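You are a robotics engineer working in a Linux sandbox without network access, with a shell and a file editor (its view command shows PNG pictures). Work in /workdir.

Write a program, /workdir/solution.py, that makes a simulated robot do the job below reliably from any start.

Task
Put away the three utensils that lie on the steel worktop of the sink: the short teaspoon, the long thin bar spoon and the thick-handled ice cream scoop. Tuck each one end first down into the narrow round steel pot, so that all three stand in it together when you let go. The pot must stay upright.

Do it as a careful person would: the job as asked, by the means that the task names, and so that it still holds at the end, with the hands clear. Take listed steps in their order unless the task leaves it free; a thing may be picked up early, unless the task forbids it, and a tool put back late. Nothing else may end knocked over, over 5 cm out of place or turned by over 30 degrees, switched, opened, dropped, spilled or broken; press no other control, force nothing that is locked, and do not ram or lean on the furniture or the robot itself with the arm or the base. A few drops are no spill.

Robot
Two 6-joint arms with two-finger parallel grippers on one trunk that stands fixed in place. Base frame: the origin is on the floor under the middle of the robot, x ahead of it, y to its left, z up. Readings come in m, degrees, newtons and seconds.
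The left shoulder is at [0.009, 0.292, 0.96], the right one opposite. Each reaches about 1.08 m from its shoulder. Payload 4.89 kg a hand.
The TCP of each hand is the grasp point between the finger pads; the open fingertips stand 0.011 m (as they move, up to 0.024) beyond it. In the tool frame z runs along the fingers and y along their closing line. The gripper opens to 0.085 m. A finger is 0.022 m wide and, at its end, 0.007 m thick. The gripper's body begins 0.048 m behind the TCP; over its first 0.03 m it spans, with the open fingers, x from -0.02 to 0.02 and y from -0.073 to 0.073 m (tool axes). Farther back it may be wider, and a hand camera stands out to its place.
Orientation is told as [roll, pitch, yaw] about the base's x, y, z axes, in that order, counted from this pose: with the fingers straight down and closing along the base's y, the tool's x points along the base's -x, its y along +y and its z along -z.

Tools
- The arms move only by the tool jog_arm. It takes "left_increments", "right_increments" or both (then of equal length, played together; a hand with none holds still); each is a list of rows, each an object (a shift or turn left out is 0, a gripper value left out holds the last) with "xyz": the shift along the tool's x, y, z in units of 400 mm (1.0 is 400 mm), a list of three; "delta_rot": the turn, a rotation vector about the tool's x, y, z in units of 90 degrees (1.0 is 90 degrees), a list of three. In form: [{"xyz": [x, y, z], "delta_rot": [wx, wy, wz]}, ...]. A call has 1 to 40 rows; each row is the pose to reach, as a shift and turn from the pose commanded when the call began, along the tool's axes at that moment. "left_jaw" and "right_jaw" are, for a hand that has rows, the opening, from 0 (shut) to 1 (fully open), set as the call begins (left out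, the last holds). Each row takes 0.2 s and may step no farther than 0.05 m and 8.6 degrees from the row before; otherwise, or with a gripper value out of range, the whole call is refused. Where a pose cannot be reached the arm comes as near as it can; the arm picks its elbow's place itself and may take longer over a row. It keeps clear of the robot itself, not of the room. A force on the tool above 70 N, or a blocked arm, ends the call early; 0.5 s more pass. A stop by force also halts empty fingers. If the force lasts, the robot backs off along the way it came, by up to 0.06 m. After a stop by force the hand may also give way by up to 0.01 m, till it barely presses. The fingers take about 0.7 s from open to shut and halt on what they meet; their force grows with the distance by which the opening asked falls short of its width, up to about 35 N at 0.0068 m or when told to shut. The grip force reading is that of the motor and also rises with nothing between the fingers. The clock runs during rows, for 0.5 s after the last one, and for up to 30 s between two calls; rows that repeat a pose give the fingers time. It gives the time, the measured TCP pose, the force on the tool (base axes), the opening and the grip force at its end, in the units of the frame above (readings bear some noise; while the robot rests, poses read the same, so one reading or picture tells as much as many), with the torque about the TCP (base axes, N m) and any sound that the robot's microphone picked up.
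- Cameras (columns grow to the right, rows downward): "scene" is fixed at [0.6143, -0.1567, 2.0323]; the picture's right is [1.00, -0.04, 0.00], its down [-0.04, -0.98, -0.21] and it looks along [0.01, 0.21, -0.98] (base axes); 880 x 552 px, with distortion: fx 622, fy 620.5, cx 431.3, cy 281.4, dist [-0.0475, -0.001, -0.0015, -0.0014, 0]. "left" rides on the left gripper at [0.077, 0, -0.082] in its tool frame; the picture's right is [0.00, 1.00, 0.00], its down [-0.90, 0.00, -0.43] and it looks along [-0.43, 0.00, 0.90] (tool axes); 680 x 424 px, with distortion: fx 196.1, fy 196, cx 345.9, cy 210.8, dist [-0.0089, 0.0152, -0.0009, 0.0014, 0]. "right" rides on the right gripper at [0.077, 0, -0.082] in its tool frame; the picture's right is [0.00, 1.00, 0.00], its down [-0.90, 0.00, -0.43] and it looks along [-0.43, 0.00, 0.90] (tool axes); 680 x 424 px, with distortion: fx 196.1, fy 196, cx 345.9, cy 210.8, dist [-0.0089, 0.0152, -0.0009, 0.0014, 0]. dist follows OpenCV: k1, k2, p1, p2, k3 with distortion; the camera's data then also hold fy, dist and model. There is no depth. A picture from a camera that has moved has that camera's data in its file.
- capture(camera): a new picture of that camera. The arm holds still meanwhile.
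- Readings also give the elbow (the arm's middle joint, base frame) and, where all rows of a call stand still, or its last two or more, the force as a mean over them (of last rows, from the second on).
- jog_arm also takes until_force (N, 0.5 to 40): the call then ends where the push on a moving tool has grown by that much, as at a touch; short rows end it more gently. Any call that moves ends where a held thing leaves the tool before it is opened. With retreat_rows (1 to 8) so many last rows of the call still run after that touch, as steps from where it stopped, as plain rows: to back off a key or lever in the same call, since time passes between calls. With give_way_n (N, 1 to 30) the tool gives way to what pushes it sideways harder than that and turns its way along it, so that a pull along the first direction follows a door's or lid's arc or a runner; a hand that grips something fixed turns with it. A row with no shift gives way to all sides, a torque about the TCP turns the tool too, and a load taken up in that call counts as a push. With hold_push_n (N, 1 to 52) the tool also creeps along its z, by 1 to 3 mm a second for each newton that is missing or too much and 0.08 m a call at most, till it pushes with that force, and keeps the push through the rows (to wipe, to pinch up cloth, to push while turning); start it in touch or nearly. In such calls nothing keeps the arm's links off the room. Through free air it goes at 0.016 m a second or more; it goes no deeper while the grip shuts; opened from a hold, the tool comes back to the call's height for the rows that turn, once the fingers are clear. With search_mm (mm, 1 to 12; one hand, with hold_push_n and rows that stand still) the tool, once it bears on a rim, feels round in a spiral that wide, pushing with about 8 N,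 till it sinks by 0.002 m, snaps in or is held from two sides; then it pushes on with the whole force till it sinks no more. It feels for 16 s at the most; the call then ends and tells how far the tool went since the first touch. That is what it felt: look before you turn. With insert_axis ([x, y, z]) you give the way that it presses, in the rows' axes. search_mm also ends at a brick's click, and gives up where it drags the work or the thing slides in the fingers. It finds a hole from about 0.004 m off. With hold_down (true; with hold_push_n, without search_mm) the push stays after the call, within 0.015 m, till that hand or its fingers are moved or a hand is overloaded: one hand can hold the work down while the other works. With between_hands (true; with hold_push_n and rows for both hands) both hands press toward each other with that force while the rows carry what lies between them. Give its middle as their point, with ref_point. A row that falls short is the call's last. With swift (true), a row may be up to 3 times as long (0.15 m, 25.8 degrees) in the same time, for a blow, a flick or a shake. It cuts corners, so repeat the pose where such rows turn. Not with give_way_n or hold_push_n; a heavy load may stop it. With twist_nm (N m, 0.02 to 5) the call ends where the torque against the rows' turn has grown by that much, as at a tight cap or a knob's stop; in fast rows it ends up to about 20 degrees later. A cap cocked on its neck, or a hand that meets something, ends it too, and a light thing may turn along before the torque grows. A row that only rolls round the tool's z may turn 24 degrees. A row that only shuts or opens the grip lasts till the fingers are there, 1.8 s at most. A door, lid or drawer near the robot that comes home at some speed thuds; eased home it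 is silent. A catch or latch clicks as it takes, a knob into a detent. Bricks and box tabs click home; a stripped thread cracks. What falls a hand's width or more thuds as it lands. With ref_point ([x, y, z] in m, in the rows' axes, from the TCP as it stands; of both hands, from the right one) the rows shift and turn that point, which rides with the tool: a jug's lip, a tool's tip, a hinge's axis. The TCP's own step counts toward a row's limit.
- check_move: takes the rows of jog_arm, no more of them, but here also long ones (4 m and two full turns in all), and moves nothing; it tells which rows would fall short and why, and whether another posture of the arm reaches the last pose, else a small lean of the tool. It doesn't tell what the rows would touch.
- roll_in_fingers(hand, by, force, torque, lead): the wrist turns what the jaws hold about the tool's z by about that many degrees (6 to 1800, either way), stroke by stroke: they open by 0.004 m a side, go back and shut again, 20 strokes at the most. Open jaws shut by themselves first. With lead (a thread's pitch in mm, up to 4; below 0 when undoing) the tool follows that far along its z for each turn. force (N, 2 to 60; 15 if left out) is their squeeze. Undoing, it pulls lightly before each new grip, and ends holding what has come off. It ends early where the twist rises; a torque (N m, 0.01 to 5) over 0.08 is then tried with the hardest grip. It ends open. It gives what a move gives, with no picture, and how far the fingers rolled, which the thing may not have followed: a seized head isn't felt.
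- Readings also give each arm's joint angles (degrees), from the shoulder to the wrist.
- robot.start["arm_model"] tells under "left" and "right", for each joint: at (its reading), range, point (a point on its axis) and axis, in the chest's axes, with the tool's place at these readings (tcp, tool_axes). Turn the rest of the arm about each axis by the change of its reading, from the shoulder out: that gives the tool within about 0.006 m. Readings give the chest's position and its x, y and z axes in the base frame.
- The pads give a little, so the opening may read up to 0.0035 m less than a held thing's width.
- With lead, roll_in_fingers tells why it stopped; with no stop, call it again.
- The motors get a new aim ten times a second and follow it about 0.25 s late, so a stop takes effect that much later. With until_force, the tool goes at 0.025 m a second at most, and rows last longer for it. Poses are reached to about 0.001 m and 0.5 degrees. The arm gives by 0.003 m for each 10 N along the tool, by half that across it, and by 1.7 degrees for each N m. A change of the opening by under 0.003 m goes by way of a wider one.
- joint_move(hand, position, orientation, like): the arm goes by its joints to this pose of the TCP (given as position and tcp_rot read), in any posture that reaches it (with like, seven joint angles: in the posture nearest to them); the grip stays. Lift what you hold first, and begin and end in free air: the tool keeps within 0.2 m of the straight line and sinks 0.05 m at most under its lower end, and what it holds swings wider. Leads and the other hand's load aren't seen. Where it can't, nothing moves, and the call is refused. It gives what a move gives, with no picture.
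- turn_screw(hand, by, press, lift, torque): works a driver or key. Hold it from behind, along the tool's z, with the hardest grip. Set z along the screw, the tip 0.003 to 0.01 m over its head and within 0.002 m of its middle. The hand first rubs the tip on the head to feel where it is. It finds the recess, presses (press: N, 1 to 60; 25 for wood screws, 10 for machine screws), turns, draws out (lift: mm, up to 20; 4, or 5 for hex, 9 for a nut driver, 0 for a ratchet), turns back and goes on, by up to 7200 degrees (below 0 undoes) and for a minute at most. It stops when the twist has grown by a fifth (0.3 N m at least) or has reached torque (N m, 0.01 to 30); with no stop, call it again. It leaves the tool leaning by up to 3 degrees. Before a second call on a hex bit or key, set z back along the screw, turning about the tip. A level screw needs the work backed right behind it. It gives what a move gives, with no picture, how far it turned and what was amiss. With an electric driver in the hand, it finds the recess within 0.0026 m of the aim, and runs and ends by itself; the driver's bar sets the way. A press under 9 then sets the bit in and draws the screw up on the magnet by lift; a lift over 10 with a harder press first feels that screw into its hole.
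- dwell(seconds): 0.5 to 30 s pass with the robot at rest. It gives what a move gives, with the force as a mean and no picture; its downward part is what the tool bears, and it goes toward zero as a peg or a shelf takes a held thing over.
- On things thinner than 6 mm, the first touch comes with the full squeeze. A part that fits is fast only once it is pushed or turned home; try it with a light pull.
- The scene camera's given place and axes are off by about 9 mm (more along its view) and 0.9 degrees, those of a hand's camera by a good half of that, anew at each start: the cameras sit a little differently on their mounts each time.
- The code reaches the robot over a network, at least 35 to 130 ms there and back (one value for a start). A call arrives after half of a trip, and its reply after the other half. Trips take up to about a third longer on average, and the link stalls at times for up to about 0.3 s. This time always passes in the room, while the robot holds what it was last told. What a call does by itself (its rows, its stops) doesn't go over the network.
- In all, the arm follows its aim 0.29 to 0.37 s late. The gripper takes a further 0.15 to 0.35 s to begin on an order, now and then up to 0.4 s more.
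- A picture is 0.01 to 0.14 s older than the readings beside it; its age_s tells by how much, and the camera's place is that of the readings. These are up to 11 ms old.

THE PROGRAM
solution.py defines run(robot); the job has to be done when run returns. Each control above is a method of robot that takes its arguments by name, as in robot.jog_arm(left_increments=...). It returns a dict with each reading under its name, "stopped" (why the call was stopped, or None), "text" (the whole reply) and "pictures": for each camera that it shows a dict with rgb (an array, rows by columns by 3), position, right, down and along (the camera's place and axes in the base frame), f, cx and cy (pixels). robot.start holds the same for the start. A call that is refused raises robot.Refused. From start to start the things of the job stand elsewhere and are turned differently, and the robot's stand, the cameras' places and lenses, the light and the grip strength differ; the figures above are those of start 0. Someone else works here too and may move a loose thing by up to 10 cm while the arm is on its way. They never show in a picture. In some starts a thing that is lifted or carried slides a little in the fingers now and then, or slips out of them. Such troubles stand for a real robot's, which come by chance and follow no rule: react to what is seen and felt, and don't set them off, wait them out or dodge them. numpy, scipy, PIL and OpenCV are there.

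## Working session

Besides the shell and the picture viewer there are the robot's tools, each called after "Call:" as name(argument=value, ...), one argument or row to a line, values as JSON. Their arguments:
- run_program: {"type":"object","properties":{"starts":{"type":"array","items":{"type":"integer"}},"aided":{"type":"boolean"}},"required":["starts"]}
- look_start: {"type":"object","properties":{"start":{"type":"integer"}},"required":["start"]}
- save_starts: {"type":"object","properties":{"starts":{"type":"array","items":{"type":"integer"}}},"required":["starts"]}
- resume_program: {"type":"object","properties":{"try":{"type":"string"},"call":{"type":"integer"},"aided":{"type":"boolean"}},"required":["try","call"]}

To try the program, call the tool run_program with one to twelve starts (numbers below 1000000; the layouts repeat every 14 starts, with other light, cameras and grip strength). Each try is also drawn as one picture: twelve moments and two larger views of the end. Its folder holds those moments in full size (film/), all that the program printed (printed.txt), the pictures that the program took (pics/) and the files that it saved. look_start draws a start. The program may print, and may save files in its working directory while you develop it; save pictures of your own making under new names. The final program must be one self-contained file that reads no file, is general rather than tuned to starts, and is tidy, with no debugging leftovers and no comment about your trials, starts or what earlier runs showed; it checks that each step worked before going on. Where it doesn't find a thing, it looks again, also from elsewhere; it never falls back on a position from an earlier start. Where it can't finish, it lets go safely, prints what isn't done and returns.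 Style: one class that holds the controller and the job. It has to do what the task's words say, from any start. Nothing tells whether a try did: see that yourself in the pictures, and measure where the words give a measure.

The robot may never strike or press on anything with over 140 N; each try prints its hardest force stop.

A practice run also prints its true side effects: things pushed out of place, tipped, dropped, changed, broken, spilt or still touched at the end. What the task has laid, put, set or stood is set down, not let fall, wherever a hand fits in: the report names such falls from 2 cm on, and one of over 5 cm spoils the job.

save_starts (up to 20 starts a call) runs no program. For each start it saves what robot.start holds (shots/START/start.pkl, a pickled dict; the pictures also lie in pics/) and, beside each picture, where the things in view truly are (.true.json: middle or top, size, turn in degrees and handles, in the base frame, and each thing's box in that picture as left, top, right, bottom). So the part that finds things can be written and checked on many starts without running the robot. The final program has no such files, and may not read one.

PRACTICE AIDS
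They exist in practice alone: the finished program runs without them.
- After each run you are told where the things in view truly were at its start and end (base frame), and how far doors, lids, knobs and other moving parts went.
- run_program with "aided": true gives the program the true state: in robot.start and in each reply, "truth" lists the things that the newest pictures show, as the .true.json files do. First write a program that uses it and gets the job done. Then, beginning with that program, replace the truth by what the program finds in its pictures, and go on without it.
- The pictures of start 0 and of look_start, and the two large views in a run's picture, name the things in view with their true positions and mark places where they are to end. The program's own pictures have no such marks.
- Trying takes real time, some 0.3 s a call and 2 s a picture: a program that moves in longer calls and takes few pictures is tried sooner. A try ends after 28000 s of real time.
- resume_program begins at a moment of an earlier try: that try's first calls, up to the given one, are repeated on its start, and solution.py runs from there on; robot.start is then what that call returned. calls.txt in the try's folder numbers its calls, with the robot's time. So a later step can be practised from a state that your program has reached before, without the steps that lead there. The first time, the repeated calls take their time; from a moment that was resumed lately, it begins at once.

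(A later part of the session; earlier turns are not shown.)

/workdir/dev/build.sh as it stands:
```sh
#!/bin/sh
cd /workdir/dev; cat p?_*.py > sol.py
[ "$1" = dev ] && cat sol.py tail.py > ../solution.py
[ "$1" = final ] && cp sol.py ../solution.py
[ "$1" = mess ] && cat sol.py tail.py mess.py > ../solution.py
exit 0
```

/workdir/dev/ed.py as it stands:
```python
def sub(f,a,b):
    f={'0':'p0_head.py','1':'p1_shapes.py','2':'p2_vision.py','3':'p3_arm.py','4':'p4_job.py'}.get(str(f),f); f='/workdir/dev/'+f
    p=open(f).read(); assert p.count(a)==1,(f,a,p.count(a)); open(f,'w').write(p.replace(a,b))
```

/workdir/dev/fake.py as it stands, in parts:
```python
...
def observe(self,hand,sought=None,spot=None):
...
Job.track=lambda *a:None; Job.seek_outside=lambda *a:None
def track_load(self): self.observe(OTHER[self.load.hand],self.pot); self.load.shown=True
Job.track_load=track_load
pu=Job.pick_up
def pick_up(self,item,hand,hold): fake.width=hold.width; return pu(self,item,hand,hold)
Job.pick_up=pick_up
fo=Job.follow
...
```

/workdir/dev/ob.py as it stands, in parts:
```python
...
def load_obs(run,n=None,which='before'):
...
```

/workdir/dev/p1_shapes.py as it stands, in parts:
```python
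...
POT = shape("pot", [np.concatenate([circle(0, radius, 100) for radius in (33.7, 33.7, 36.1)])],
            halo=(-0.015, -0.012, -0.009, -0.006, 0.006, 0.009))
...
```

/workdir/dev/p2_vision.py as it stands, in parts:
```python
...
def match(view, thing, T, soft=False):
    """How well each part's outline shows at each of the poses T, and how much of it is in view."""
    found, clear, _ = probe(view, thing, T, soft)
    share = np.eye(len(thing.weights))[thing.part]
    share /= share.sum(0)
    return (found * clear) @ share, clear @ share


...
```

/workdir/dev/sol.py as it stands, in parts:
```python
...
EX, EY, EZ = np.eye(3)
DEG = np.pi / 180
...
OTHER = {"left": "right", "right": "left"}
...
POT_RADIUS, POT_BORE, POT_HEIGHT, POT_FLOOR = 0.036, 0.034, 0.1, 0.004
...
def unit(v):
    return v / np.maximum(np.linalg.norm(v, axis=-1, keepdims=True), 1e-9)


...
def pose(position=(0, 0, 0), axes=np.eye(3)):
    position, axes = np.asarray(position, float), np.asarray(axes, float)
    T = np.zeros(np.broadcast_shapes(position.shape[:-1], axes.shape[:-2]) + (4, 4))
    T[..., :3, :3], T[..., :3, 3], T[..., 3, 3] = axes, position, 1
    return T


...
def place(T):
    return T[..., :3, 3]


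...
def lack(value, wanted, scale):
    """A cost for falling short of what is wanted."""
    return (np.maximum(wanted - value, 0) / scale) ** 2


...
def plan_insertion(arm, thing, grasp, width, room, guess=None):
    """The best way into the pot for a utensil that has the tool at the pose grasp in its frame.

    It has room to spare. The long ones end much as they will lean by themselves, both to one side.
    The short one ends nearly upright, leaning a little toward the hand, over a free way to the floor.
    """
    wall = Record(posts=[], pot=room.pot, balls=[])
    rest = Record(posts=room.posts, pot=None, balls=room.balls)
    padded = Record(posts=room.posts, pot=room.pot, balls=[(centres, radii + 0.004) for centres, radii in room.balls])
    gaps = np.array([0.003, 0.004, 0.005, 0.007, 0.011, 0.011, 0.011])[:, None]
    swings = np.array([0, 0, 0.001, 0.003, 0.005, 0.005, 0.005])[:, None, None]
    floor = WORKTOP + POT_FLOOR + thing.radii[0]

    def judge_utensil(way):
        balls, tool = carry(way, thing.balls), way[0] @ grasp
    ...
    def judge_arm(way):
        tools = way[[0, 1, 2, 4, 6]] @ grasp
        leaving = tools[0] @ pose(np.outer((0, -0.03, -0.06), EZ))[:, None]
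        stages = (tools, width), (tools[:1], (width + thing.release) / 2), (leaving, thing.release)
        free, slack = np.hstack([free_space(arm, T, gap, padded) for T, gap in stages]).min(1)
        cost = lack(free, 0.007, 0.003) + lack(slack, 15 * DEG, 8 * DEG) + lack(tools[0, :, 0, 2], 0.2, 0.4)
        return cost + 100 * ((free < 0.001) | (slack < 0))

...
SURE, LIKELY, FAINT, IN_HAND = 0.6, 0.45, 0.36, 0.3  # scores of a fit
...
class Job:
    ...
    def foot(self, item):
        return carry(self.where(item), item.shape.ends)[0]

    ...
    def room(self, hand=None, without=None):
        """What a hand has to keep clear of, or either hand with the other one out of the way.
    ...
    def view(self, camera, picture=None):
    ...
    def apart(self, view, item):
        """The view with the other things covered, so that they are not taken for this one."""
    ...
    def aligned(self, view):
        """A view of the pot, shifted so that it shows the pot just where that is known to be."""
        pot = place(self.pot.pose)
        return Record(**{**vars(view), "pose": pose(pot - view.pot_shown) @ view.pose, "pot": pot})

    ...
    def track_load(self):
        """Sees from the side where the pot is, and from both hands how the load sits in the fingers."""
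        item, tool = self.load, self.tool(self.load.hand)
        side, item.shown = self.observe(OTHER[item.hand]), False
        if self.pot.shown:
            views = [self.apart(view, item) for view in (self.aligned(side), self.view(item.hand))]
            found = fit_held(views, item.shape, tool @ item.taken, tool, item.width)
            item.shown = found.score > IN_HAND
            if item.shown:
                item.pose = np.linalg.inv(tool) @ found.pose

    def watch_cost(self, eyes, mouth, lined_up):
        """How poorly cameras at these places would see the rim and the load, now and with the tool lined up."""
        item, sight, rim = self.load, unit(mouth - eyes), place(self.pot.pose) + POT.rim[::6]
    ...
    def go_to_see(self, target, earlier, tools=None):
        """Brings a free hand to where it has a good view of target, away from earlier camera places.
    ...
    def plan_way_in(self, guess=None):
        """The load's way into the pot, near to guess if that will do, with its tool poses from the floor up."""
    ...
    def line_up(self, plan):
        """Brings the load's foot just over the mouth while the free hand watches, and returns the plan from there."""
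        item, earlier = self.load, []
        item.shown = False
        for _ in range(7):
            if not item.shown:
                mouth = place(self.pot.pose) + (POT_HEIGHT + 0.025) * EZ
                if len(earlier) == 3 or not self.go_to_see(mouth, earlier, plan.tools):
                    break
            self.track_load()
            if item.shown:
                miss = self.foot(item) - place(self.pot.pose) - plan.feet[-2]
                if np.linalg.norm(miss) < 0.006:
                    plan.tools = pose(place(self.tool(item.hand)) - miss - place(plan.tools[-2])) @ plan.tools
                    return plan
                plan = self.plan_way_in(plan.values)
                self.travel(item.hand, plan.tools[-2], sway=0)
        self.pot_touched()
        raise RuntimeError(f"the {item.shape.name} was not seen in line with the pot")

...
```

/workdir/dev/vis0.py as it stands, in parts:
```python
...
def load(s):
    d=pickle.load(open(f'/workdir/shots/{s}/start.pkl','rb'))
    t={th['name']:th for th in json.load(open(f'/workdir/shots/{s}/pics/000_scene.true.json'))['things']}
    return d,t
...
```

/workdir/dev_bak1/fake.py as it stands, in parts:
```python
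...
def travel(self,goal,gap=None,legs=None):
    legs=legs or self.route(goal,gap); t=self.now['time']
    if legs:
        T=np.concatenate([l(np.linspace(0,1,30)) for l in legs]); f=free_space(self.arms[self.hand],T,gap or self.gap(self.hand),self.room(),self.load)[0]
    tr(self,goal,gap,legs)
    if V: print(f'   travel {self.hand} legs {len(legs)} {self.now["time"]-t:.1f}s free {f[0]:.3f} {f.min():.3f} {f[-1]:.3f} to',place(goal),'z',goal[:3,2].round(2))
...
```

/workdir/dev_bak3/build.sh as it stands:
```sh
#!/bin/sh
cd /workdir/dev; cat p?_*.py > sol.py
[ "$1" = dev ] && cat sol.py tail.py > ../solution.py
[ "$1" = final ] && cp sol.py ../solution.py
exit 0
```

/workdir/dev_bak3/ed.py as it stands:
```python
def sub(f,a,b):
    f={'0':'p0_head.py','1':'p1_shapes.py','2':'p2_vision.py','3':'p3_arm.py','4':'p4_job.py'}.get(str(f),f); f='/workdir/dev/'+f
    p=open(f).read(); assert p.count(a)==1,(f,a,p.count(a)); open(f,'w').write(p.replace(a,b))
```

```bash
cd /workdir/dev; cat > _e.py <<'EOF'
from ed import sub
sub(3, """        cost = lack(free, 0.007, 0.003) + lack(slack, 15 * DEG, 8 * DEG) + lack(tools[0, :, 0, 2], 0.2, 0.4)
        return cost + 100""", """        ahead, inward = tools[0, :, 0, 2], -arm.side * tools[0, :, 1, 2]
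        cost = lack(free, 0.007, 0.003) + lack(slack, 15 * DEG, 8 * DEG) + lack(ahead, 0.2, 0.4) + lack(inward, 0, 0.5)
        return cost + 100""")
sub(3, """over a free way to the floor.
""", """over a free way to the floor.
    The hand comes from its own side if it can, which leaves the other one room to watch.
""")
sub(4, '''    def track_load(self):
        """Sees from the side where the pot is, and from both hands how the load sits in the fingers."""
        item, tool = self.load, self.tool(self.load.hand)
        side, item.shown = self.observe(OTHER[item.hand]), False
''', '''    def track_load(self, before):
        """Sees from the side where the pot is, and from both hands how the load sits in the fingers.

        Returns the side view. Given an earlier one from the same place, a short piece of the rim
        is enough to show that the pot still stands where it did.
        """
        item, tool = self.load, self.tool(self.load.hand)
        side, item.shown = self.observe(OTHER[item.hand]), False
        if before and not self.pot.shown:
            side.pot_shown = before.pot_shown
            found, seen = match(self.apart(self.aligned(side), self.pot), POT, self.pot.pose[None])
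            self.pot.shown = found.item() > FAINT * max(seen.item(), 0.15)
''')
sub(4, """                item.pose = np.linalg.inv(tool) @ found.pose

""", """                item.pose = np.linalg.inv(tool) @ found.pose
        return side

""")
sub(4, """        item, earlier = self.load, []
        item.shown = False
        for _ in range(7):
            if not item.shown:
                mouth = place(self.pot.pose) + (POT_HEIGHT + 0.025) * EZ
                if len(earlier) == 3 or not self.go_to_see(mouth, earlier, plan.tools):
                    break
            self.track_load()
            if item.shown:
                miss = self.foot(item) - place(self.pot.pose) - plan.feet[-2]
                if np.linalg.norm(miss) < 0.006:
                    plan.tools = pose(place(self.tool(item.hand)) - miss - place(plan.tools[-2])) @ plan.tools
                    return plan
                plan = self.plan_way_in(plan.values)
                self.travel(item.hand, plan.tools[-2], sway=0)
""", """        item, earlier, side = self.load, [], None
        for tolerance in np.linspace(0.005, 0.012, 8):
            mouth = place(self.pot.pose) + (POT_HEIGHT + 0.025) * EZ
            if side is None and (len(earlier) == 3 or not self.go_to_see(mouth, earlier, plan.tools)):
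                break
            side = self.track_load(side)
            if not item.shown:
                side = None
                continue
            miss = self.foot(item) - place(self.pot.pose) - plan.feet[-2]
            if np.linalg.norm(miss) < tolerance:
                plan.tools = pose(place(self.tool(item.hand)) - miss - place(plan.tools[-2])) @ plan.tools
                return plan
            plan = self.plan_way_in(plan.values)
            self.travel(item.hand, plan.tools[-2], sway=0)
""")
sub('fake.py', "def track_load(self): self.observe(OTHER[self.load.hand],self.pot); self.load.shown=True", "def track_load(self,before): self.observe(OTHER[self.load.hand],self.pot); self.load.shown=True; return 1")
EOF
python _e.py; ./build.sh dev; cat > t43.py <<'EOF'
from ob import *
cv2.setNumThreads(1)
for run,n in (('23.29',27),('23.29',42),('23.29',52),('23.29',63),('23.29',4),('23.28',19),('18.10',27),('23.30',19)):
    job,d=load_obs(run,n,'before'); before=job.observe(d['cam'])
    job,d=load_obs(run,n+1,'before'); side=job.view(d['cam']); out=[]
    for off in ((0,0),(0.01,0),(-0.01,0),(0,0.01),(0,-0.01),(0.02,0.02),(-0.02,0.02),(0.02,-0.02),(-0.03,-0.03),(0.05,0),(0,-0.05)):
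        side.pot_shown=before.pot_shown+[*off,0]
        found,seen=match(job.apart(job.aligned(side),job.pot),POT,job.pot.pose[None])
        out.append(f'{found.item()/max(seen.item(),0.15):.2f}({seen.item():.1f})')
    print(run,n,*out)
EOF
python t43.py; (python fake.py 1 4 13 | grep -v CHECKED > /tmp/a.txt) & python fake.py 0 8 10 | grep -v CHECKED > /tmp/b.txt; wait; cat /tmp/a.txt /tmp/b.txt | cut -c1-150
```

```text
23.29 27 0.39(0.3) 0.17(0.3) -0.02(0.3) 0.11(0.3) 0.10(0.3) -0.16(0.1) 0.16(0.2) 0.06(0.6) -0.03(0.4) -0.01(0.4) 0.01(0.6)
23.29 42 0.73(0.3) 0.27(0.3) -0.04(0.3) 0.21(0.3) 0.31(0.4) -0.05(0.1) 0.07(0.2) 0.03(0.6) -0.01(0.4) 0.01(0.5) 0.04(0.6)
23.29 52 0.55(0.3) 0.21(0.2) -0.01(0.3) 0.19(0.2) 0.13(0.3) -0.13(0.1) 0.16(0.2) -0.03(0.5) 0.00(0.4) 0.00(0.4) 0.02(0.6)
23.29 63 0.72(0.3) 0.10(0.3) 0.01(0.3) 0.41(0.3) 0.31(0.3) -0.04(0.3) 0.25(0.2) 0.02(0.5) -0.11(0.3) 0.02(0.7) -0.08(0.5)
23.29 4 0.79(0.8) 0.12(0.8) 0.23(0.8) 0.24(0.8) 0.12(0.8) 0.01(0.8) 0.06(0.8) 0.04(0.8) 0.03(0.8) -0.06(0.8) -0.06(0.8)
23.28 19 0.83(0.6) 0.12(0.6) 0.13(0.6) 0.15(0.6) 0.10(0.6) 0.15(0.6) 0.07(0.6) -0.00(0.6) 0.00(0.6) -0.10(0.6) 0.14(0.6)
18.10 27 0.88(0.6) 0.08(0.6) 0.13(0.6) 0.19(0.6) 0.08(0.6) -0.06(0.6) 0.13(0.4) 0.01(0.6) 0.07(0.6) 0.03(0.7) 0.05(0.7)
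23.30 19 0.88(0.6) 0.06(0.6) 0.27(0.6) 0.23(0.6) 0.17(0.6) -0.01(0.6) 0.14(0.6) 0.06(0.6) 0.06(0.6) -0.01(0.6) -0.04(0.7)
=== start 1
ready p:l e35 | i:l e35 | b:l e35 | t:l e35 ['p0.77/0.59', 'i0.67/0.49', 'b0.79/0.79', 't0.99/0.61']
PICK ice cream scoop left (0.028, 12, True) cost 0.1 t=7.2
  width 0.0185
  plan cost 0.9 lean 21 dir -33 tool az -31 el 33 v [-15, 12, 13, -6, -2, 4] foot z 0.016
  plan cost 0.9 lean 22 dir -33 tool az -31 el 34 v [-15, 12, 13, -6, 3, 2] foot z 0.016
UNLOAD in pot [0] foot [-15.  12.  12.]
PICK bar spoon left (0.055, 0, False) cost 0.0 t=67.6
  width 0.004
  plan cost 2.2 lean 16 dir -28 tool az 10 el 13 v [-25, -13, -1, -25, -12, -11] foot z 0.008
  plan cost 2.0 lean 18 dir -34 tool az 14 el 12 v [-25, -12, -1, -29, -11, -12] foot z 0.008
UNLOAD in pot [0] foot [-25. -12.   4.]
PICK teaspoon left (0.008, 20, False) cost 0.3 t=130.4
  width 0.006
  plan cost 2.5 lean 5 dir 162 tool az -29 el 19 v [22, 16, 17, 17, 9, 16] foot z 0.045
  plan cost 2.4 lean 5 dir 156 tool az -27 el 19 v [22, 16, 18, 18, 8, 17] foot z 0.045
UNLOAD in pot [0] foot [22. 16. 45.]
END 193.6 ['l', 's', 's', 's'] cpu 33
=== start 4
ready p:l e35 | i:l e35 | b:l e35 | t:l e35 ['p0.71/0.71', 'i0.74/0.69', 'b0.78/0.78', 't0.75/0.75']
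PICK ice cream scoop right (0.028, 4, False) cost 0.0 t=9.8
  width 0.0185
  plan cost 1.1 lean 19 dir 33 tool az 28 el 23 v [-18, -6, 7, 10, -6, 7] foot z 0.016
  plan cost 1.1 lean 19 dir 33 tool az 27 el 23 v [-18, -6, 7, 10, -5, 8] foot z 0.016
UNLOAD in pot [0] foot [-18.  -6.  12.]
PICK bar spoon left (0.055, 0, False) cost 0.0 t=73.0
  width 0.004
  plan cost 2.6 lean 16 dir 27 tool az -34 el 8 v [-23, 17, 1, 30, -10, 13] foot z 0.008
  plan cost 2.3 lean 20 dir 25 tool az -46 el 6 v [-25, 15, 4, 29, -13, 11] foot z 0.008
UNLOAD in pot [0] foot [-25.  15.   4.]
PICK teaspoon left (0.008, 20, False) cost 0.3 t=132.2
  width 0.006
  plan cost 2.8 lean 5 dir -166 tool az 3 el 19 v [14, -23, 10, -24, 1, -13] foot z 0.045
  plan cost 2.7 lean 6 dir -165 tool az 4 el 19 v [15, -22, 10, -24, 0, -13] foot z 0.045
UNLOAD in pot [0] foot [ 15. -23.  45.]
END 195.8 ['l', 's', 's', 's'] cpu 42
=== start 13
ready p:l e35 | i:l e35 | b:l e35 | t:l e35 ['p0.81/0.53', 'i0.65/0.60', 'b0.76/0.49', 't0.77/0.51']
PICK ice cream scoop left (-0.03, -8, False) cost 0.1 t=8.6
  width 0.026
LAY DOWN
UNLOAD [0] foot [-217. -210.   10.]
PICK ice cream scoop left (0.028, 4, False) cost 0.0 t=41.8
  width 0.0185
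  plan cost 1.0 lean 21 dir -3 tool az -3 el 25 v [-19, -1, 13, -2, 4, -4] foot z 0.016
  plan cost 1.0 lean 21 dir -3 tool az -3 el 25 v [-19, -1, 13, -2, 4, -4] foot z 0.016
UNLOAD in pot [0] foot [-19.  -1.  12.]
PICK bar spoon left (0.055, 0, False) cost 0.0 t=99.4
  width 0.004
  plan cost 2.2 lean 16 dir 3 tool az -40 el 12 v [-12, 25, 15, 26, -2, 17] foot z 0.008
  plan cost 2.1 lean 17 dir 1 tool az -39 el 14 v [-12, 25, 17, 25, -4, 16] foot z 0.008
UNLOAD in pot [0] foot [-12.  25.   4.]
PICK teaspoon left (0.008, 20, False) cost 0.3 t=163.4
  width 0.006
  plan cost 2.5 lean 5 dir 166 tool az -12 el 19 v [7, -26, 3, -25, -6, -17] foot z 0.045
  plan cost 2.4 lean 5 dir 167 tool az -10 el 19 v [8, -26, 3, -25, -3, -18] foot z 0.045
UNLOAD in pot [0] foot [  8. -26.  45.]
END 224.4 ['l', 's', 's', 's'] cpu 41
=== start 0
ready p:l e35 | i:l e35 | b:l e35 | t:l e35 ['p0.84/0.64', 'i0.90/0.50', 'b0.71/0.47', 't0.87/0.57']
PICK ice cream scoop right (0.028, 4, True) cost 0.0 t=6.4
  width 0.0185
  plan cost 1.1 lean 21 dir 47 tool az 52 el 25 v [-17, -9, 5, 15, -3, -3] foot z 0.016
  plan cost 1.1 lean 21 dir 47 tool az 52 el 25 v [-17, -9, 5, 14, 0, -4] foot z 0.016
UNLOAD in pot [0] foot [-17.  -9.  12.]
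PICK bar spoon right (0.055, 0, False) cost 0.0 t=59.6
  width 0.004
  plan cost 1.9 lean 15 dir 51 tool az 43 el 15 v [11, -23, 27, -4, 13, -14] foot z 0.008
  plan cost 1.8 lean 17 dir 43 tool az 48 el 17 v [9, -24, 30, -5, 13, -15] foot z 0.008
UNLOAD in pot [0] foot [  9. -24.   4.]
PICK teaspoon left (0.008, 20, False) cost 0.3 t=118.4
  width 0.006
  plan cost 6.6 lean 5 dir -73 tool az 21 el 24 v [-10, 25, -9, 20, -13, 12] foot z 0.044
  plan cost 6.5 lean 5 dir -71 tool az 21 el 24 v [-10, 25, -9, 20, -13, 12] foot z 0.044
UNLOAD in pot [0] foot [-10.  25.  44.]
END 180.6 ['l', 's', 's', 's'] cpu 47
=== start 8
ready p:l e35 | i:l e35 | b:l e35 | t:l e35 ['p0.92/0.45', 'i0.72/0.64', 'b0.86/0.28', 't0.60/0.60']
PICK teaspoon left (0.008, 0, False) cost 0.0 t=6.4
  width 0.006
LAY DOWN
UNLOAD [0] foot [ 85. -99.  -1.]
PICK ice cream scoop right (0.028, 4, False) cost 1.8 t=35.2
  width 0.0185
  plan cost 0.8 lean 23 dir 26 tool az 27 el 27 v [-17, -8, 15, 8, 3, -1] foot z 0.016
  plan cost 0.8 lean 23 dir 26 tool az 27 el 27 v [-17, -8, 15, 8, 3, -1] foot z 0.016
UNLOAD in pot [0] foot [-17.  -8.  12.]
PICK bar spoon left (0.055, 0, False) cost 0.0 t=97.6
  width 0.004
  plan cost 2.0 lean 15 dir 1 tool az -31 el 13 v [-22, 18, 3, 18, -9, 13] foot z 0.008
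  plan cost 1.8 lean 19 dir 24 tool az -29 el 12 v [-23, 17, 5, 29, -6, 16] foot z 0.008
UNLOAD in pot [0] foot [-23.  17.   4.]
PICK teaspoon right (0.008, 20, False) cost 0.3 t=159.2
  width 0.006
  plan cost 2.6 lean 5 dir -173 tool az 14 el 19 v [17, -20, 12, -21, 1, -17] foot z 0.045
  plan cost 2.4 lean 6 dir -167 tool az 13 el 18 v [18, -20, 13, -22, 3, -18] foot z 0.045
UNLOAD in pot [0] foot [ 18. -20.  45.]
END 226.8 ['l', 's', 's', 's'] cpu 59
=== start 10
ready p:l e35 | i:l e35 | b:l e35 | t:l e35 ['p0.71/0.38', 'i0.92/0.39', 'b1.00/1.00', 't0.97/0.51']
PICK ice cream scoop left (-0.03, -38, True) cost 1.2 t=7.4
  width 0.026
LAY DOWN
UNLOAD [0] foot [-107.  -95.   10.]
PICK ice cream scoop right (0.028, 4, False) cost 0.0 t=52.4
  width 0.0185
  plan cost 1.0 lean 21 dir 7 tool az 7 el 25 v [-19, -1, 13, 3, -1, 4] foot z 0.016
  plan cost 1.0 lean 21 dir 5 tool az 6 el 25 v [-19, 0, 13, 3, -1, 6] foot z 0.016
UNLOAD in pot [0] foot [-19.   0.  12.]
PICK bar spoon left (0.055, 0, False) cost 0.0 t=113.0
  width 0.004
  plan cost 2.2 lean 19 dir 0 tool az -48 el 13 v [-16, 24, 15, 24, -2, 17] foot z 0.008
  plan cost 2.0 lean 19 dir 3 tool az -48 el 12 v [-16, 24, 16, 26, -3, 16] foot z 0.008
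UNLOAD in pot [0] foot [-16.  24.   4.]
PICK teaspoon left (0.008, 20, False) cost 0.3 t=174.6
  width 0.006
  plan cost 2.3 lean 5 dir 170 tool az -3 el 19 v [10, -24, 5, -23, -1, -18] foot z 0.045
  plan cost 2.3 lean 6 dir 171 tool az -2 el 18 v [12, -24, 6, -23, -1, -19] foot z 0.045
UNLOAD in pot [0] foot [ 12. -24.  45.]
END 242.6 ['l', 's', 's', 's'] cpu 65
```

```bash
cd /workdir/dev; cat > _e.py <<'EOF'
from ed import sub
sub(3, "lack(unit(lean) @ room.lean[:2], 0.9, 0.8)", "(1 - unit(lean) @ room.lean[:2]) / 0.3")
EOF
python _e.py; ./build.sh dev; f() { python fake.py $* | awk '/^===/{printf "\n%s ", $3} /^PICK/{p=$2} /^UNLOAD in/{printf "| %s ", last} /plan cost/{last=h" c"$3" dir"$7" az"$10} /^PICK/{h=substr($2,1,1) (($0~/left/)?"L":"R")} /^LAY/{printf "lay "} /^END/{printf "%s", $0} !/^(===|PICK|UNLOAD|LAY|END|CHECKED|ready|  plan|  width)/{printf "[%s] ", $0}'; }; f 0 1 2 3 4 5 6 > /tmp/a.txt & f 7 8 9 10 11 12 13 > /tmp/b.txt; wait; cat /tmp/a.txt /tmp/b.txt
```

```text
0 | iR c1.1 dir-14 az-15 | bR c1.9 dir-11 az44 | tL c2.3 dir174 az-10 END 178.6 ['l', 's', 's', 's'] cpu 51
1 | iL c1.3 dir-24 az-36 | bL c1.7 dir-30 az-37 | tL c3.7 dir136 az-35 END 193.8 ['l', 's', 's', 's'] cpu 35
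2 | iR c1.0 dir1 az-0 | bL c1.8 dir0 az-47 | tL c2.4 dir172 az-8 END 186.4 ['l', 's', 's', 's'] cpu 50
3 lay | iR c1.0 dir1 az-0 | bL c2.0 dir7 az-44 | tL c2.3 dir179 az1 END 222.0 ['l', 's', 's', 's'] cpu 51
4 | iR c1.6 dir32 az27 | bL c2.6 dir41 az-54 | tL c3.3 dir-141 az20 END 189.0 ['l', 's', 's', 's'] cpu 46
5 | iR c1.0 dir1 az-0 | bR c2.1 dir7 az61 | tL c2.3 dir-164 az6 END 177.4 ['l', 's', 's', 's'] cpu 50
6 | iL c1.0 dir-0 az-1 | bL c3.7 dir-38 az-51 | tL c2.5 dir172 az-8 END 200.2 ['l', 's', 's', 's'] cpu 51
7 | iL c1.0 dir0 az-1 | bL c2.4 dir8 az-34 | tL c2.3 dir178 az2 END 192.4 ['l', 's', 's', 's'] cpu 37
8 lay | iR c0.9 dir8 az16 | bR c1.3 dir-11 az53 | tL c2.8 dir-179 az-3 END 212.2 ['l', 's', 's', 's'] cpu 61
9 | iL c0.9 dir-1 az-2 | bL c2.0 dir-1 az-41 | tL c2.4 dir169 az-8 END 182.8 ['l', 's', 's', 's'] cpu 47
10 lay | iR c1.0 dir0 az1 | bR c1.6 dir-2 az52 | tL c2.4 dir-171 az3 END 230.8 ['l', 's', 's', 's'] cpu 67
11 | iR c1.0 dir0 az5 | bR c1.6 dir-12 az42 lay | tL c2.8 dir-176 az-2 END 210.8 ['l', 's', 's', 's'] cpu 55
12 | iR c1.0 dir1 az-0 | bR c2.2 dir4 az57 | tL c2.3 dir-164 az6 END 177.4 ['l', 's', 's', 's'] cpu 46
13 lay | iL c1.0 dir-0 az-1 | bL c2.0 dir1 az-39 | tL c2.4 dir175 az-8 END 225.6 ['l', 's', 's', 's'] cpu 44
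```

Call:
run_program(
  starts=[43,32,33,34,35,36],
)

```text
start 43: the program ran to its end; ended at 299 s after 101 calls; force stops 0; side effects: none; picture: runs/024_start43/film.png
truly, at the start (base frame, m): ice cream scoop middle [0.875, -0.051, 0.923], turned 151.0 degrees; steel spoon pot middle [0.931, 0.297, 0.96], turned 30.0 degrees; teaspoon middle [0.712, 0.367, 0.917], turned 149.0 degrees; bar spoon middle [0.652, 0.129, 0.914], turned -84.0 degrees
truly, at the end (base frame, m): ice cream scoop middle [0.949, 0.288, 0.999], turned -15.0 degrees; steel spoon pot middle [0.931, 0.297, 0.96], turned 30.0 degrees; teaspoon middle [0.938, 0.317, 0.98], turned -6.0 degrees; bar spoon middle [0.975, 0.304, 1.041], turned -10.0 degrees; spray bottle trigger middle [1.038, -0.054, 1.135], turned to -0.0 degrees (shut 0.0, open 20.0); spray bottle middle [1.05, -0.089, 1.045], turned -70.0 degrees
truly, parts that move: tap spout turns from 0 (shut) to 60 (open) degrees: 0 at the start, 0 to 0 on the way, 0 at the end; tap lever turns from 0 (shut) to 40 (open) degrees: 0 at the start, 0 to 0 on the way, 0 at the end; spray bottle trigger turns from 0 (shut) to 20 (open) degrees: -0 at the start, -0 to -0 on the way, -0 at the end; top sink unit drawer slides from 0 (shut) to 475 (open) mm: 0 at the start, 0 to 0 on the way, 0 at the end; second sink unit drawer slides from 0 (shut) to 475 (open) mm: 0 at the start, 0 to 0 on the way, 0 at the end; third sink unit drawer slides from 0 (shut) to 475 (open) mm: 0 at the start, 0 to 0 on the way, 0 at the end
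.37 [0.39, 0.3]  [1, 0, 0, 0, 0, -13]
  plan cost 4.3 lean 3 dir 167 tool az -7 el 22 v [14, 24, 12, 25, 0, 19] foot z 0.047
  obs020 [89] t=272.6 right p:l e4 | i:s az-6 el64 | b:s az-9 el61 | t:h  p0.71
    fit008 held tea 0.35 [0.33, 0.29]  [1, 0, 0, 1, 0, 2]
UNLOAD in pot [94] foot [14. 24. 46.]
  obs021 [99] t=295.3 right p:l e4  p0.63
  obs022 [101] t=298.4 right p:l e4  p0.67
    fit009 standing ice 0.54 [0.42, 0.55]  
    fit010 standing bar 0.45 [0.37, 0.47]  
Traceback (most recent call last):
  File "solution.py", line 1667, in run
    try: job.run()
         ~~~~~~~^^
  File "solution.py", line 1565, in run
    self.persist(self.put_away, item, 24)
    ~~~~~~~~~~~~^^^^^^^^^^^^^^^^^^^^^^^^^
  File "solution.py", line 1532, in persist
    self.check_pot()
    ~~~~~~~~~~~~~~^^
  File "solution.py", line 1629, in g
    r = f(self, *a, **k)
  File "solution.py", line 1234, in check_pot
    self.track_standing(item)
    ~~~~~~~~~~~~~~~~~~~^^^^^^
  File "solution.py", line 1107, in track_standing
    found = fit_standing(views, item.shape, self.where(item), place(self.pot.pose))
  File "solution.py", line 1646, in g
    r = f(views, thing, *a); th = _S.truth.get(thing.name)
  File "solution.py", line 476, in fit_standing
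    return fit_in_space(views, np.ones(len(views)), thing, lambda v: leaning(thing, pot, v), tries, spread, oddness, 6)
  File "solution.py", line 399, in fit_in_space
    merits, ends, fits = merit(tries, True), carry(poses_of(tries), thing.ends), []
                         ~~~~~^^^^^^^^^^^^^
  File "solution.py", line 396, in merit
    shown, seen = weights @ evidence(views, thing, poses_of(values), soft)
                            ~~~~~~~~^^^^^^^^^^^^^^^^^^^^^^^^^^^^^^^^^^^^^^
  File "solution.py", line 345, in evidence
    found, clear, length = probe(view, thing, T, soft)
                           ~~~~~^^^^^^^^^^^^^^^^^^^^^^
  File "solution.py", line 324, in probe
    clear = sample(view.clear, middle)
  File "solution.py", line 292, in sample
    return cv2.remap(image, pixels.astype(np.float32), None, cv2.INTER_LINEAR)
           ~~~~~~~~~^^^^^^^^^^^^^^^^^^^^^^^^^^^^^^^^^^^^^^^^^^^^^^^^^^^^^^^^^^
cv2.error: OpenCV(4.12.0) /io/opencv/modules/imgproc/src/imgwarp.cpp:1713: error: (-215:Assertion failed) dst.cols < SHRT_MAX && dst.rows < SHRT_MAX && src.cols < SHRT_MAX && src.rows < SHRT_MAX in function 'remap'


END t 298.4 cpu 91 {'pot': 'lying', 'ice cream scoop': 'standing', 'bar spoon': 'standing', 'teaspoon': 'standing'}

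start 32: the program ran to its end; ended at 308 s after 97 calls; force stops 0; side effects: none; picture: runs/024_start32/film.png
truly, at the start (base frame, m): ice cream scoop middle [0.728, -0.235, 0.923], turned -45.0 degrees; steel spoon pot middle [0.897, -0.011, 0.96], turned -174.0 degrees; teaspoon middle [0.85, 0.172, 0.917], turned 107.0 degrees; bar spoon middle [0.717, 0.244, 0.914], turned 65.0 degrees
truly, at the end (base frame, m): ice cream scoop middle [0.906, 0.007, 0.999], turned 56.0 degrees; steel spoon pot middle [0.897, -0.011, 0.96], turned -174.0 degrees; teaspoon middle [0.909, -0.022, 0.979], turned 32.0 degrees; bar spoon middle [0.896, 0.033, 1.047], turned 61.0 degrees; spray bottle trigger middle [0.988, -0.055, 1.135], turned to -0.0 degrees (shut 0.0, open 20.0); spray bottle middle [1.0, -0.09, 1.045], turned -70.0 degrees
truly, parts that move: top sink unit drawer slides from 0 (shut) to 475 (open) mm: 0 at the start, 0 to 0 on the way, 0 at the end; second sink unit drawer slides from 0 (shut) to 475 (open) mm: 0 at the start, 0 to 0 on the way, 0 at the end; spray bottle trigger turns from 0 (shut) to 20 (open) degrees: -0 at the start, -0 to -0 on the way, -0 at the end
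]  [0, 0, 1, 0, 0, 6]
  plan cost 7.7 lean 8 dir 158 tool az -26 el 16 v [3, -27, -4, -24, -6, -6] foot z 0.046
  obs020 [85] t=279.1 right p:l e5 | i:s az59 el59 | b:s az63 el66 | t:h  p0.82
    fit008 held tea 0.58 [0.4, 0.63]  [-1, 0, 1, 1, 0, 5]
UNLOAD in pot [90] foot [  2. -26.  45.]
  obs021 [95] t=304.6 right p:l e5  p0.54/0.54
  obs022 [97] t=307.9 right p:l e4  p0.48/0.47
    fit009 standing ice 0.37 [0.22, 0.42]  
    fit010 standing bar 0.46 [0.39, 0.48]  
Traceback (most recent call last):
  File "solution.py", line 1667, in run
    try: job.run()
         ~~~~~~~^^
  File "solution.py", line 1565, in run
    self.persist(self.put_away, item, 24)
    ~~~~~~~~~~~~^^^^^^^^^^^^^^^^^^^^^^^^^
  File "solution.py", line 1532, in persist
    self.check_pot()
    ~~~~~~~~~~~~~~^^
  File "solution.py", line 1629, in g
    r = f(self, *a, **k)
  File "solution.py", line 1234, in check_pot
    self.track_standing(item)
    ~~~~~~~~~~~~~~~~~~~^^^^^^
  File "solution.py", line 1107, in track_standing
    found = fit_standing(views, item.shape, self.where(item), place(self.pot.pose))
  File "solution.py", line 1646, in g
    r = f(views, thing, *a); th = _S.truth.get(thing.name)
  File "solution.py", line 476, in fit_standing
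    return fit_in_space(views, np.ones(len(views)), thing, lambda v: leaning(thing, pot, v), tries, spread, oddness, 6)
  File "solution.py", line 399, in fit_in_space
    merits, ends, fits = merit(tries, True), carry(poses_of(tries), thing.ends), []
                         ~~~~~^^^^^^^^^^^^^
  File "solution.py", line 396, in merit
    shown, seen = weights @ evidence(views, thing, poses_of(values), soft)
                            ~~~~~~~~^^^^^^^^^^^^^^^^^^^^^^^^^^^^^^^^^^^^^^
  File "solution.py", line 345, in evidence
    found, clear, length = probe(view, thing, T, soft)
                           ~~~~~^^^^^^^^^^^^^^^^^^^^^^
  File "solution.py", line 324, in probe
    clear = sample(view.clear, middle)
  File "solution.py", line 292, in sample
    return cv2.remap(image, pixels.astype(np.float32), None, cv2.INTER_LINEAR)
           ~~~~~~~~~^^^^^^^^^^^^^^^^^^^^^^^^^^^^^^^^^^^^^^^^^^^^^^^^^^^^^^^^^^
cv2.error: OpenCV(4.12.0) /io/opencv/modules/imgproc/src/imgwarp.cpp:1713: error: (-215:Assertion failed) dst.cols < SHRT_MAX && dst.rows < SHRT_MAX && src.cols < SHRT_MAX && src.rows < SHRT_MAX in function 'remap'


END t 307.9 cpu 111 {'pot': 'lying', 'ice cream scoop': 'standing', 'bar spoon': 'standing', 'teaspoon': 'standing'}

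start 33: the program ran to its end; ended at 292 s after 86 calls; force stops 0; side effects: none; picture: runs/024_start33/film.png
truly, at the start (base frame, m): ice cream scoop middle [0.731, -0.155, 0.923], turned -91.0 degrees; steel spoon pot middle [0.792, 0.165, 0.96], turned 55.0 degrees; teaspoon middle [0.669, 0.309, 0.917], turned -23.0 degrees; bar spoon middle [0.657, 0.039, 0.914], turned 86.0 degrees
truly, at the end (base frame, m): ice cream scoop middle [0.812, 0.166, 0.998], turned 2.0 degrees; steel spoon pot middle [0.792, 0.165, 0.96], turned 55.0 degrees; teaspoon middle [0.793, 0.183, 0.979], turned 6.0 degrees; bar spoon middle [0.832, 0.146, 1.044], turned 0.0 degrees; spray bottle trigger middle [0.988, -0.127, 1.135], turned to -0.0 degrees (shut 0.0, open 20.0); spray bottle middle [1.0, -0.162, 1.045], turned -70.0 degrees
truly, parts that move: spray bottle trigger turns from 0 (shut) to 20 (open) degrees: -0 at the start, -0 to -0 on the way, -0 at the end; top sink unit drawer slides from 0 (shut) to 475 (open) mm: 0 at the start, 0 to 0 on the way, 0 at the end; second sink unit drawer slides from 0 (shut) to 475 (open) mm: 0 at the start, 0 to 0 on the way, 0 at the end
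 [0.5, 0.37]  [1, 0, -2, -2, 0, -11]
  plan cost 2.3 lean 6 dir -166 tool az 5 el 20 v [10, 25, 4, 24, -2, 19] foot z 0.045
  obs016 [74] t=264.0 right p:l e4 | i:s az2 el59 | b:s az-0 el63 | t:h  p0.68
    fit008 held tea 0.39 [0.4, 0.3]  [4, 0, -2, -7, 0, -11]
UNLOAD in pot [79] foot [ 9. 26. 45.]
  obs017 [84] t=288.0 right p:l e5  p0.61
  obs018 [86] t=291.3 right p:l e5  p0.70
    fit009 standing ice 0.48 [0.46, 0.41]  
    fit010 standing bar 0.50 [0.47, 0.48]  
Traceback (most recent call last):
  File "solution.py", line 1667, in run
    try: job.run()
         ~~~~~~~^^
  File "solution.py", line 1565, in run
    self.persist(self.put_away, item, 24)
    ~~~~~~~~~~~~^^^^^^^^^^^^^^^^^^^^^^^^^
  File "solution.py", line 1532, in persist
    self.check_pot()
    ~~~~~~~~~~~~~~^^
  File "solution.py", line 1629, in g
    r = f(self, *a, **k)
  File "solution.py", line 1234, in check_pot
    self.track_standing(item)
    ~~~~~~~~~~~~~~~~~~~^^^^^^
  File "solution.py", line 1107, in track_standing
    found = fit_standing(views, item.shape, self.where(item), place(self.pot.pose))
  File "solution.py", line 1646, in g
    r = f(views, thing, *a); th = _S.truth.get(thing.name)
  File "solution.py", line 476, in fit_standing
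    return fit_in_space(views, np.ones(len(views)), thing, lambda v: leaning(thing, pot, v), tries, spread, oddness, 6)
  File "solution.py", line 399, in fit_in_space
    merits, ends, fits = merit(tries, True), carry(poses_of(tries), thing.ends), []
                         ~~~~~^^^^^^^^^^^^^
  File "solution.py", line 396, in merit
    shown, seen = weights @ evidence(views, thing, poses_of(values), soft)
                            ~~~~~~~~^^^^^^^^^^^^^^^^^^^^^^^^^^^^^^^^^^^^^^
  File "solution.py", line 345, in evidence
    found, clear, length = probe(view, thing, T, soft)
                           ~~~~~^^^^^^^^^^^^^^^^^^^^^^
  File "solution.py", line 324, in probe
    clear = sample(view.clear, middle)
  File "solution.py", line 292, in sample
    return cv2.remap(image, pixels.astype(np.float32), None, cv2.INTER_LINEAR)
           ~~~~~~~~~^^^^^^^^^^^^^^^^^^^^^^^^^^^^^^^^^^^^^^^^^^^^^^^^^^^^^^^^^^
cv2.error: OpenCV(4.12.0) /io/opencv/modules/imgproc/src/imgwarp.cpp:1713: error: (-215:Assertion failed) dst.cols < SHRT_MAX && dst.rows < SHRT_MAX && src.cols < SHRT_MAX && src.rows < SHRT_MAX in function 'remap'


END t 291.3 cpu 109 {'pot': 'lying', 'ice cream scoop': 'standing', 'bar spoon': 'standing', 'teaspoon': 'standing'}

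start 34: the program ran to its end; ended at 318 s after 96 calls; force stops 0; side effects: none; picture: runs/024_start34/film.png
truly, at the start (base frame, m): ice cream scoop middle [0.749, 0.113, 0.923], turned -71.0 degrees; steel spoon pot middle [0.873, 0.16, 0.96], turned -165.0 degrees; teaspoon middle [0.701, 0.362, 0.917], turned 140.0 degrees; bar spoon middle [0.832, 0.241, 0.914], turned 179.0 degrees
truly, at the end (base frame, m): ice cream scoop middle [0.893, 0.156, 0.999], turned -2.0 degrees; steel spoon pot middle [0.873, 0.159, 0.96], turned -165.0 degrees; teaspoon middle [0.876, 0.139, 0.98], turned -10.0 degrees; bar spoon middle [0.911, 0.164, 1.045], turned -15.0 degrees; spray bottle trigger middle [1.038, -0.085, 1.135], turned to -0.0 degrees (shut 0.0, open 20.0)
truly, parts that move: spray bottle trigger turns from 0 (shut) to 20 (open) degrees: -0 at the start, -0 to -0 on the way, -0 at the end; top sink unit drawer slides from 0 (shut) to 475 (open) mm: 0 at the start, 0 to 0 on the way, 0 at the end; second sink unit drawer slides from 0 (shut) to 475 (open) mm: 0 at the start, 0 to 0 on the way, 0 at the end
0.34, 0.3]  [-2, 0, 0, 1, 0, 0]
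  plan cost 2.8 lean 5 dir 171 tool az -7 el 18 v [10, -25, 5, -25, -3, -18] foot z 0.047
  obs019 [83] t=286.1 right p:l e5 | i:s az-4 el59 | b:s az-16 el66 | t:h  p0.79
    fit009 held tea 0.38 [0.29, 0.41]  [-2, 1, 1, 0, 0, 0]
UNLOAD in pot [88] foot [  9. -25.  46.]
  obs020 [94] t=315.2 left p:l e4  p0.73
  obs021 [96] t=317.9 left p:l e4  p0.72
    fit010 standing ice 0.54 [0.54, 0.43]  
    fit011 standing bar 0.48 [0.49, 0.43]  
Traceback (most recent call last):
  File "solution.py", line 1667, in run
    try: job.run()
         ~~~~~~~^^
  File "solution.py", line 1565, in run
    self.persist(self.put_away, item, 24)
    ~~~~~~~~~~~~^^^^^^^^^^^^^^^^^^^^^^^^^
  File "solution.py", line 1532, in persist
    self.check_pot()
    ~~~~~~~~~~~~~~^^
  File "solution.py", line 1629, in g
    r = f(self, *a, **k)
  File "solution.py", line 1234, in check_pot
    self.track_standing(item)
    ~~~~~~~~~~~~~~~~~~~^^^^^^
  File "solution.py", line 1107, in track_standing
    found = fit_standing(views, item.shape, self.where(item), place(self.pot.pose))
  File "solution.py", line 1646, in g
    r = f(views, thing, *a); th = _S.truth.get(thing.name)
  File "solution.py", line 476, in fit_standing
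    return fit_in_space(views, np.ones(len(views)), thing, lambda v: leaning(thing, pot, v), tries, spread, oddness, 6)
  File "solution.py", line 399, in fit_in_space
    merits, ends, fits = merit(tries, True), carry(poses_of(tries), thing.ends), []
                         ~~~~~^^^^^^^^^^^^^
  File "solution.py", line 396, in merit
    shown, seen = weights @ evidence(views, thing, poses_of(values), soft)
                            ~~~~~~~~^^^^^^^^^^^^^^^^^^^^^^^^^^^^^^^^^^^^^^
  File "solution.py", line 345, in evidence
    found, clear, length = probe(view, thing, T, soft)
                           ~~~~~^^^^^^^^^^^^^^^^^^^^^^
  File "solution.py", line 324, in probe
    clear = sample(view.clear, middle)
  File "solution.py", line 292, in sample
    return cv2.remap(image, pixels.astype(np.float32), None, cv2.INTER_LINEAR)
           ~~~~~~~~~^^^^^^^^^^^^^^^^^^^^^^^^^^^^^^^^^^^^^^^^^^^^^^^^^^^^^^^^^^
cv2.error: OpenCV(4.12.0) /io/opencv/modules/imgproc/src/imgwarp.cpp:1713: error: (-215:Assertion failed) dst.cols < SHRT_MAX && dst.rows < SHRT_MAX && src.cols < SHRT_MAX && src.rows < SHRT_MAX in function 'remap'


END t 317.9 cpu 124 {'pot': 'lying', 'ice cream scoop': 'standing', 'bar spoon': 'standing', 'teaspoon': 'standing'}

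start 35: the program ran to its end; ended at 336 s after 117 calls; force stops 0; side effects: none; picture: runs/024_start35/film.png
truly, at the start (base frame, m): ice cream scoop middle [0.683, -0.052, 0.923], turned 122.0 degrees; steel spoon pot middle [0.95, 0.299, 0.96], turned -138.0 degrees; teaspoon middle [0.747, 0.419, 0.917], turned 39.0 degrees; bar spoon middle [0.682, 0.195, 0.914], turned 64.0 degrees
truly, at the end (base frame, m): ice cream scoop middle [0.97, 0.295, 0.998], turned 1.0 degrees; steel spoon pot middle [0.95, 0.298, 0.96], turned -136.0 degrees; teaspoon middle [0.953, 0.277, 0.98], turned -4.0 degrees; bar spoon middle [0.99, 0.32, 1.043], turned 6.0 degrees; spray bottle trigger middle [1.038, 0.057, 1.135], turned to -0.0 degrees (shut 0.0, open 20.0); spray bottle middle [1.05, 0.022, 1.045], turned -70.0 degrees
truly, parts that move: spray bottle trigger turns from 0 (shut) to 20 (open) degrees: -0 at the start, -0 to -0 on the way, -0 at the end; tap lever turns from 0 (shut) to 40 (open) degrees: 0 at the start, 0 to 0 on the way, 0 at the end; tap spout turns from 0 (shut) to 60 (open) degrees: 0 at the start, 0 to 0 on the way, 0 at the end; top sink unit drawer slides from 0 (shut) to 475 (open) mm: 0 at the start, 0 to 0 on the way, 0 at the end; second sink unit drawer slides from 0 (shut) to 475 (open) mm: 0 at the start, 0 to 0 on the way, 0 at the end
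[0.33, 0.3]  [3, -1, 1, 1, 0, -1]
  plan cost 4.1 lean 2 dir 179 tool az -5 el 21 v [8, -27, 6, -27, -2, -19] foot z 0.042
  obs025 [105] t=306.1 right p:l e5 | i:s az5 el59 | b:s az6 el62 | t:h  p0.79
    fit009 held tea 0.42 [0.38, 0.4]  [1, 0, 1, 1, 0, 0]
UNLOAD in pot [110] foot [  7. -27.  42.]
  obs026 [115] t=333.9 left p:l e4  p0.68
  obs027 [117] t=336.4 left p:l e4  p0.68
    fit010 standing ice 0.61 [0.63, 0.46]  
    fit011 standing bar 0.54 [0.52, 0.53]  
Traceback (most recent call last):
  File "solution.py", line 1667, in run
    try: job.run()
         ~~~~~~~^^
  File "solution.py", line 1565, in run
    self.persist(self.put_away, item, 24)
    ~~~~~~~~~~~~^^^^^^^^^^^^^^^^^^^^^^^^^
  File "solution.py", line 1532, in persist
    self.check_pot()
    ~~~~~~~~~~~~~~^^
  File "solution.py", line 1629, in g
    r = f(self, *a, **k)
  File "solution.py", line 1234, in check_pot
    self.track_standing(item)
    ~~~~~~~~~~~~~~~~~~~^^^^^^
  File "solution.py", line 1107, in track_standing
    found = fit_standing(views, item.shape, self.where(item), place(self.pot.pose))
  File "solution.py", line 1646, in g
    r = f(views, thing, *a); th = _S.truth.get(thing.name)
  File "solution.py", line 476, in fit_standing
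    return fit_in_space(views, np.ones(len(views)), thing, lambda v: leaning(thing, pot, v), tries, spread, oddness, 6)
  File "solution.py", line 399, in fit_in_space
    merits, ends, fits = merit(tries, True), carry(poses_of(tries), thing.ends), []
                         ~~~~~^^^^^^^^^^^^^
  File "solution.py", line 396, in merit
    shown, seen = weights @ evidence(views, thing, poses_of(values), soft)
                            ~~~~~~~~^^^^^^^^^^^^^^^^^^^^^^^^^^^^^^^^^^^^^^
  File "solution.py", line 345, in evidence
    found, clear, length = probe(view, thing, T, soft)
                           ~~~~~^^^^^^^^^^^^^^^^^^^^^^
  File "solution.py", line 324, in probe
    clear = sample(view.clear, middle)
  File "solution.py", line 292, in sample
    return cv2.remap(image, pixels.astype(np.float32), None, cv2.INTER_LINEAR)
           ~~~~~~~~~^^^^^^^^^^^^^^^^^^^^^^^^^^^^^^^^^^^^^^^^^^^^^^^^^^^^^^^^^^
cv2.error: OpenCV(4.12.0) /io/opencv/modules/imgproc/src/imgwarp.cpp:1713: error: (-215:Assertion failed) dst.cols < SHRT_MAX && dst.rows < SHRT_MAX && src.cols < SHRT_MAX && src.rows < SHRT_MAX in function 'remap'


END t 336.4 cpu 117 {'pot': 'lying', 'ice cream scoop': 'standing', 'bar spoon': 'standing', 'teaspoon': 'standing'}

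start 36: the program ran to its end; ended at 337 s after 103 calls; force stops 0; side effects: none; picture: runs/024_start36/film.png
truly, at the start (base frame, m): ice cream scoop middle [0.879, -0.032, 0.923], turned -73.0 degrees; steel spoon pot middle [0.764, 0.268, 0.96], turned -144.0 degrees; teaspoon middle [0.916, 0.379, 0.918], turned -124.0 degrees; bar spoon middle [0.668, 0.123, 0.914], turned -87.0 degrees
truly, at the end (base frame, m): ice cream scoop middle [0.784, 0.273, 0.999], turned 2.0 degrees; steel spoon pot middle [0.764, 0.268, 0.96], turned -145.0 degrees; teaspoon middle [0.773, 0.289, 0.982], turned -15.0 degrees; bar spoon middle [0.806, 0.25, 1.041], turned -4.0 degrees; spray bottle middle [1.05, -0.024, 1.045], turned -70.0 degrees
truly, parts that move: tap lever turns from 0 (shut) to 40 (open) degrees: 0 at the start, 0 to 0 on the way, 0 at the end; tap spout turns from 0 (shut) to 60 (open) degrees: 0 at the start, 0 to 0 on the way, 0 at the end; top sink unit drawer slides from 0 (shut) to 475 (open) mm: 0 at the start, 0 to 0 on the way, 0 at the end; second sink unit drawer slides from 0 (shut) to 475 (open) mm: 0 at the start, 0 to 0 on the way, 0 at the end; spray bottle trigger turns from 0 (shut) to 20 (open) degrees: -0 at the start, -0 to -0 on the way, -0 at the end
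5 [0.48, 0.35]  [-2, 0, -1, 0, 0, -9]
  plan cost 4.2 lean 3 dir -174 tool az 11 el 22 v [8, 27, 5, 27, -4, 19] foot z 0.047
  obs018 [91] t=306.1 left p:l e4 | i:s az3 el59 | b:s az-4 el62 | t:h  p0.69
    fit008 held tea 0.42 [0.44, 0.34]  [1, 0, 1, -2, 0, -1]
UNLOAD in pot [96] foot [ 8. 27. 46.]
  obs019 [101] t=331.4 left p:l e5  p0.69
  obs020 [103] t=336.6 left p:l e4  p0.71
    fit009 standing ice 0.56 [0.51, 0.53]  
    fit010 standing bar 0.53 [0.53, 0.49]  
Traceback (most recent call last):
  File "solution.py", line 1667, in run
    try: job.run()
         ~~~~~~~^^
  File "solution.py", line 1565, in run
    self.persist(self.put_away, item, 24)
    ~~~~~~~~~~~~^^^^^^^^^^^^^^^^^^^^^^^^^
  File "solution.py", line 1532, in persist
    self.check_pot()
    ~~~~~~~~~~~~~~^^
  File "solution.py", line 1629, in g
    r = f(self, *a, **k)
  File "solution.py", line 1234, in check_pot
    self.track_standing(item)
    ~~~~~~~~~~~~~~~~~~~^^^^^^
  File "solution.py", line 1107, in track_standing
    found = fit_standing(views, item.shape, self.where(item), place(self.pot.pose))
  File "solution.py", line 1646, in g
    r = f(views, thing, *a); th = _S.truth.get(thing.name)
  File "solution.py", line 476, in fit_standing
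    return fit_in_space(views, np.ones(len(views)), thing, lambda v: leaning(thing, pot, v), tries, spread, oddness, 6)
  File "solution.py", line 399, in fit_in_space
    merits, ends, fits = merit(tries, True), carry(poses_of(tries), thing.ends), []
                         ~~~~~^^^^^^^^^^^^^
  File "solution.py", line 396, in merit
    shown, seen = weights @ evidence(views, thing, poses_of(values), soft)
                            ~~~~~~~~^^^^^^^^^^^^^^^^^^^^^^^^^^^^^^^^^^^^^^
  File "solution.py", line 345, in evidence
    found, clear, length = probe(view, thing, T, soft)
                           ~~~~~^^^^^^^^^^^^^^^^^^^^^^
  File "solution.py", line 324, in probe
    clear = sample(view.clear, middle)
  File "solution.py", line 292, in sample
    return cv2.remap(image, pixels.astype(np.float32), None, cv2.INTER_LINEAR)
           ~~~~~~~~~^^^^^^^^^^^^^^^^^^^^^^^^^^^^^^^^^^^^^^^^^^^^^^^^^^^^^^^^^^
cv2.error: OpenCV(4.12.0) /io/opencv/modules/imgproc/src/imgwarp.cpp:1713: error: (-215:Assertion failed) dst.cols < SHRT_MAX && dst.rows < SHRT_MAX && src.cols < SHRT_MAX && src.rows < SHRT_MAX in function 'remap'


END t 336.6 cpu 120 {'pot': 'lying', 'ice cream scoop': 'standing', 'bar spoon': 'standing', 'teaspoon': 'standing'}
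```

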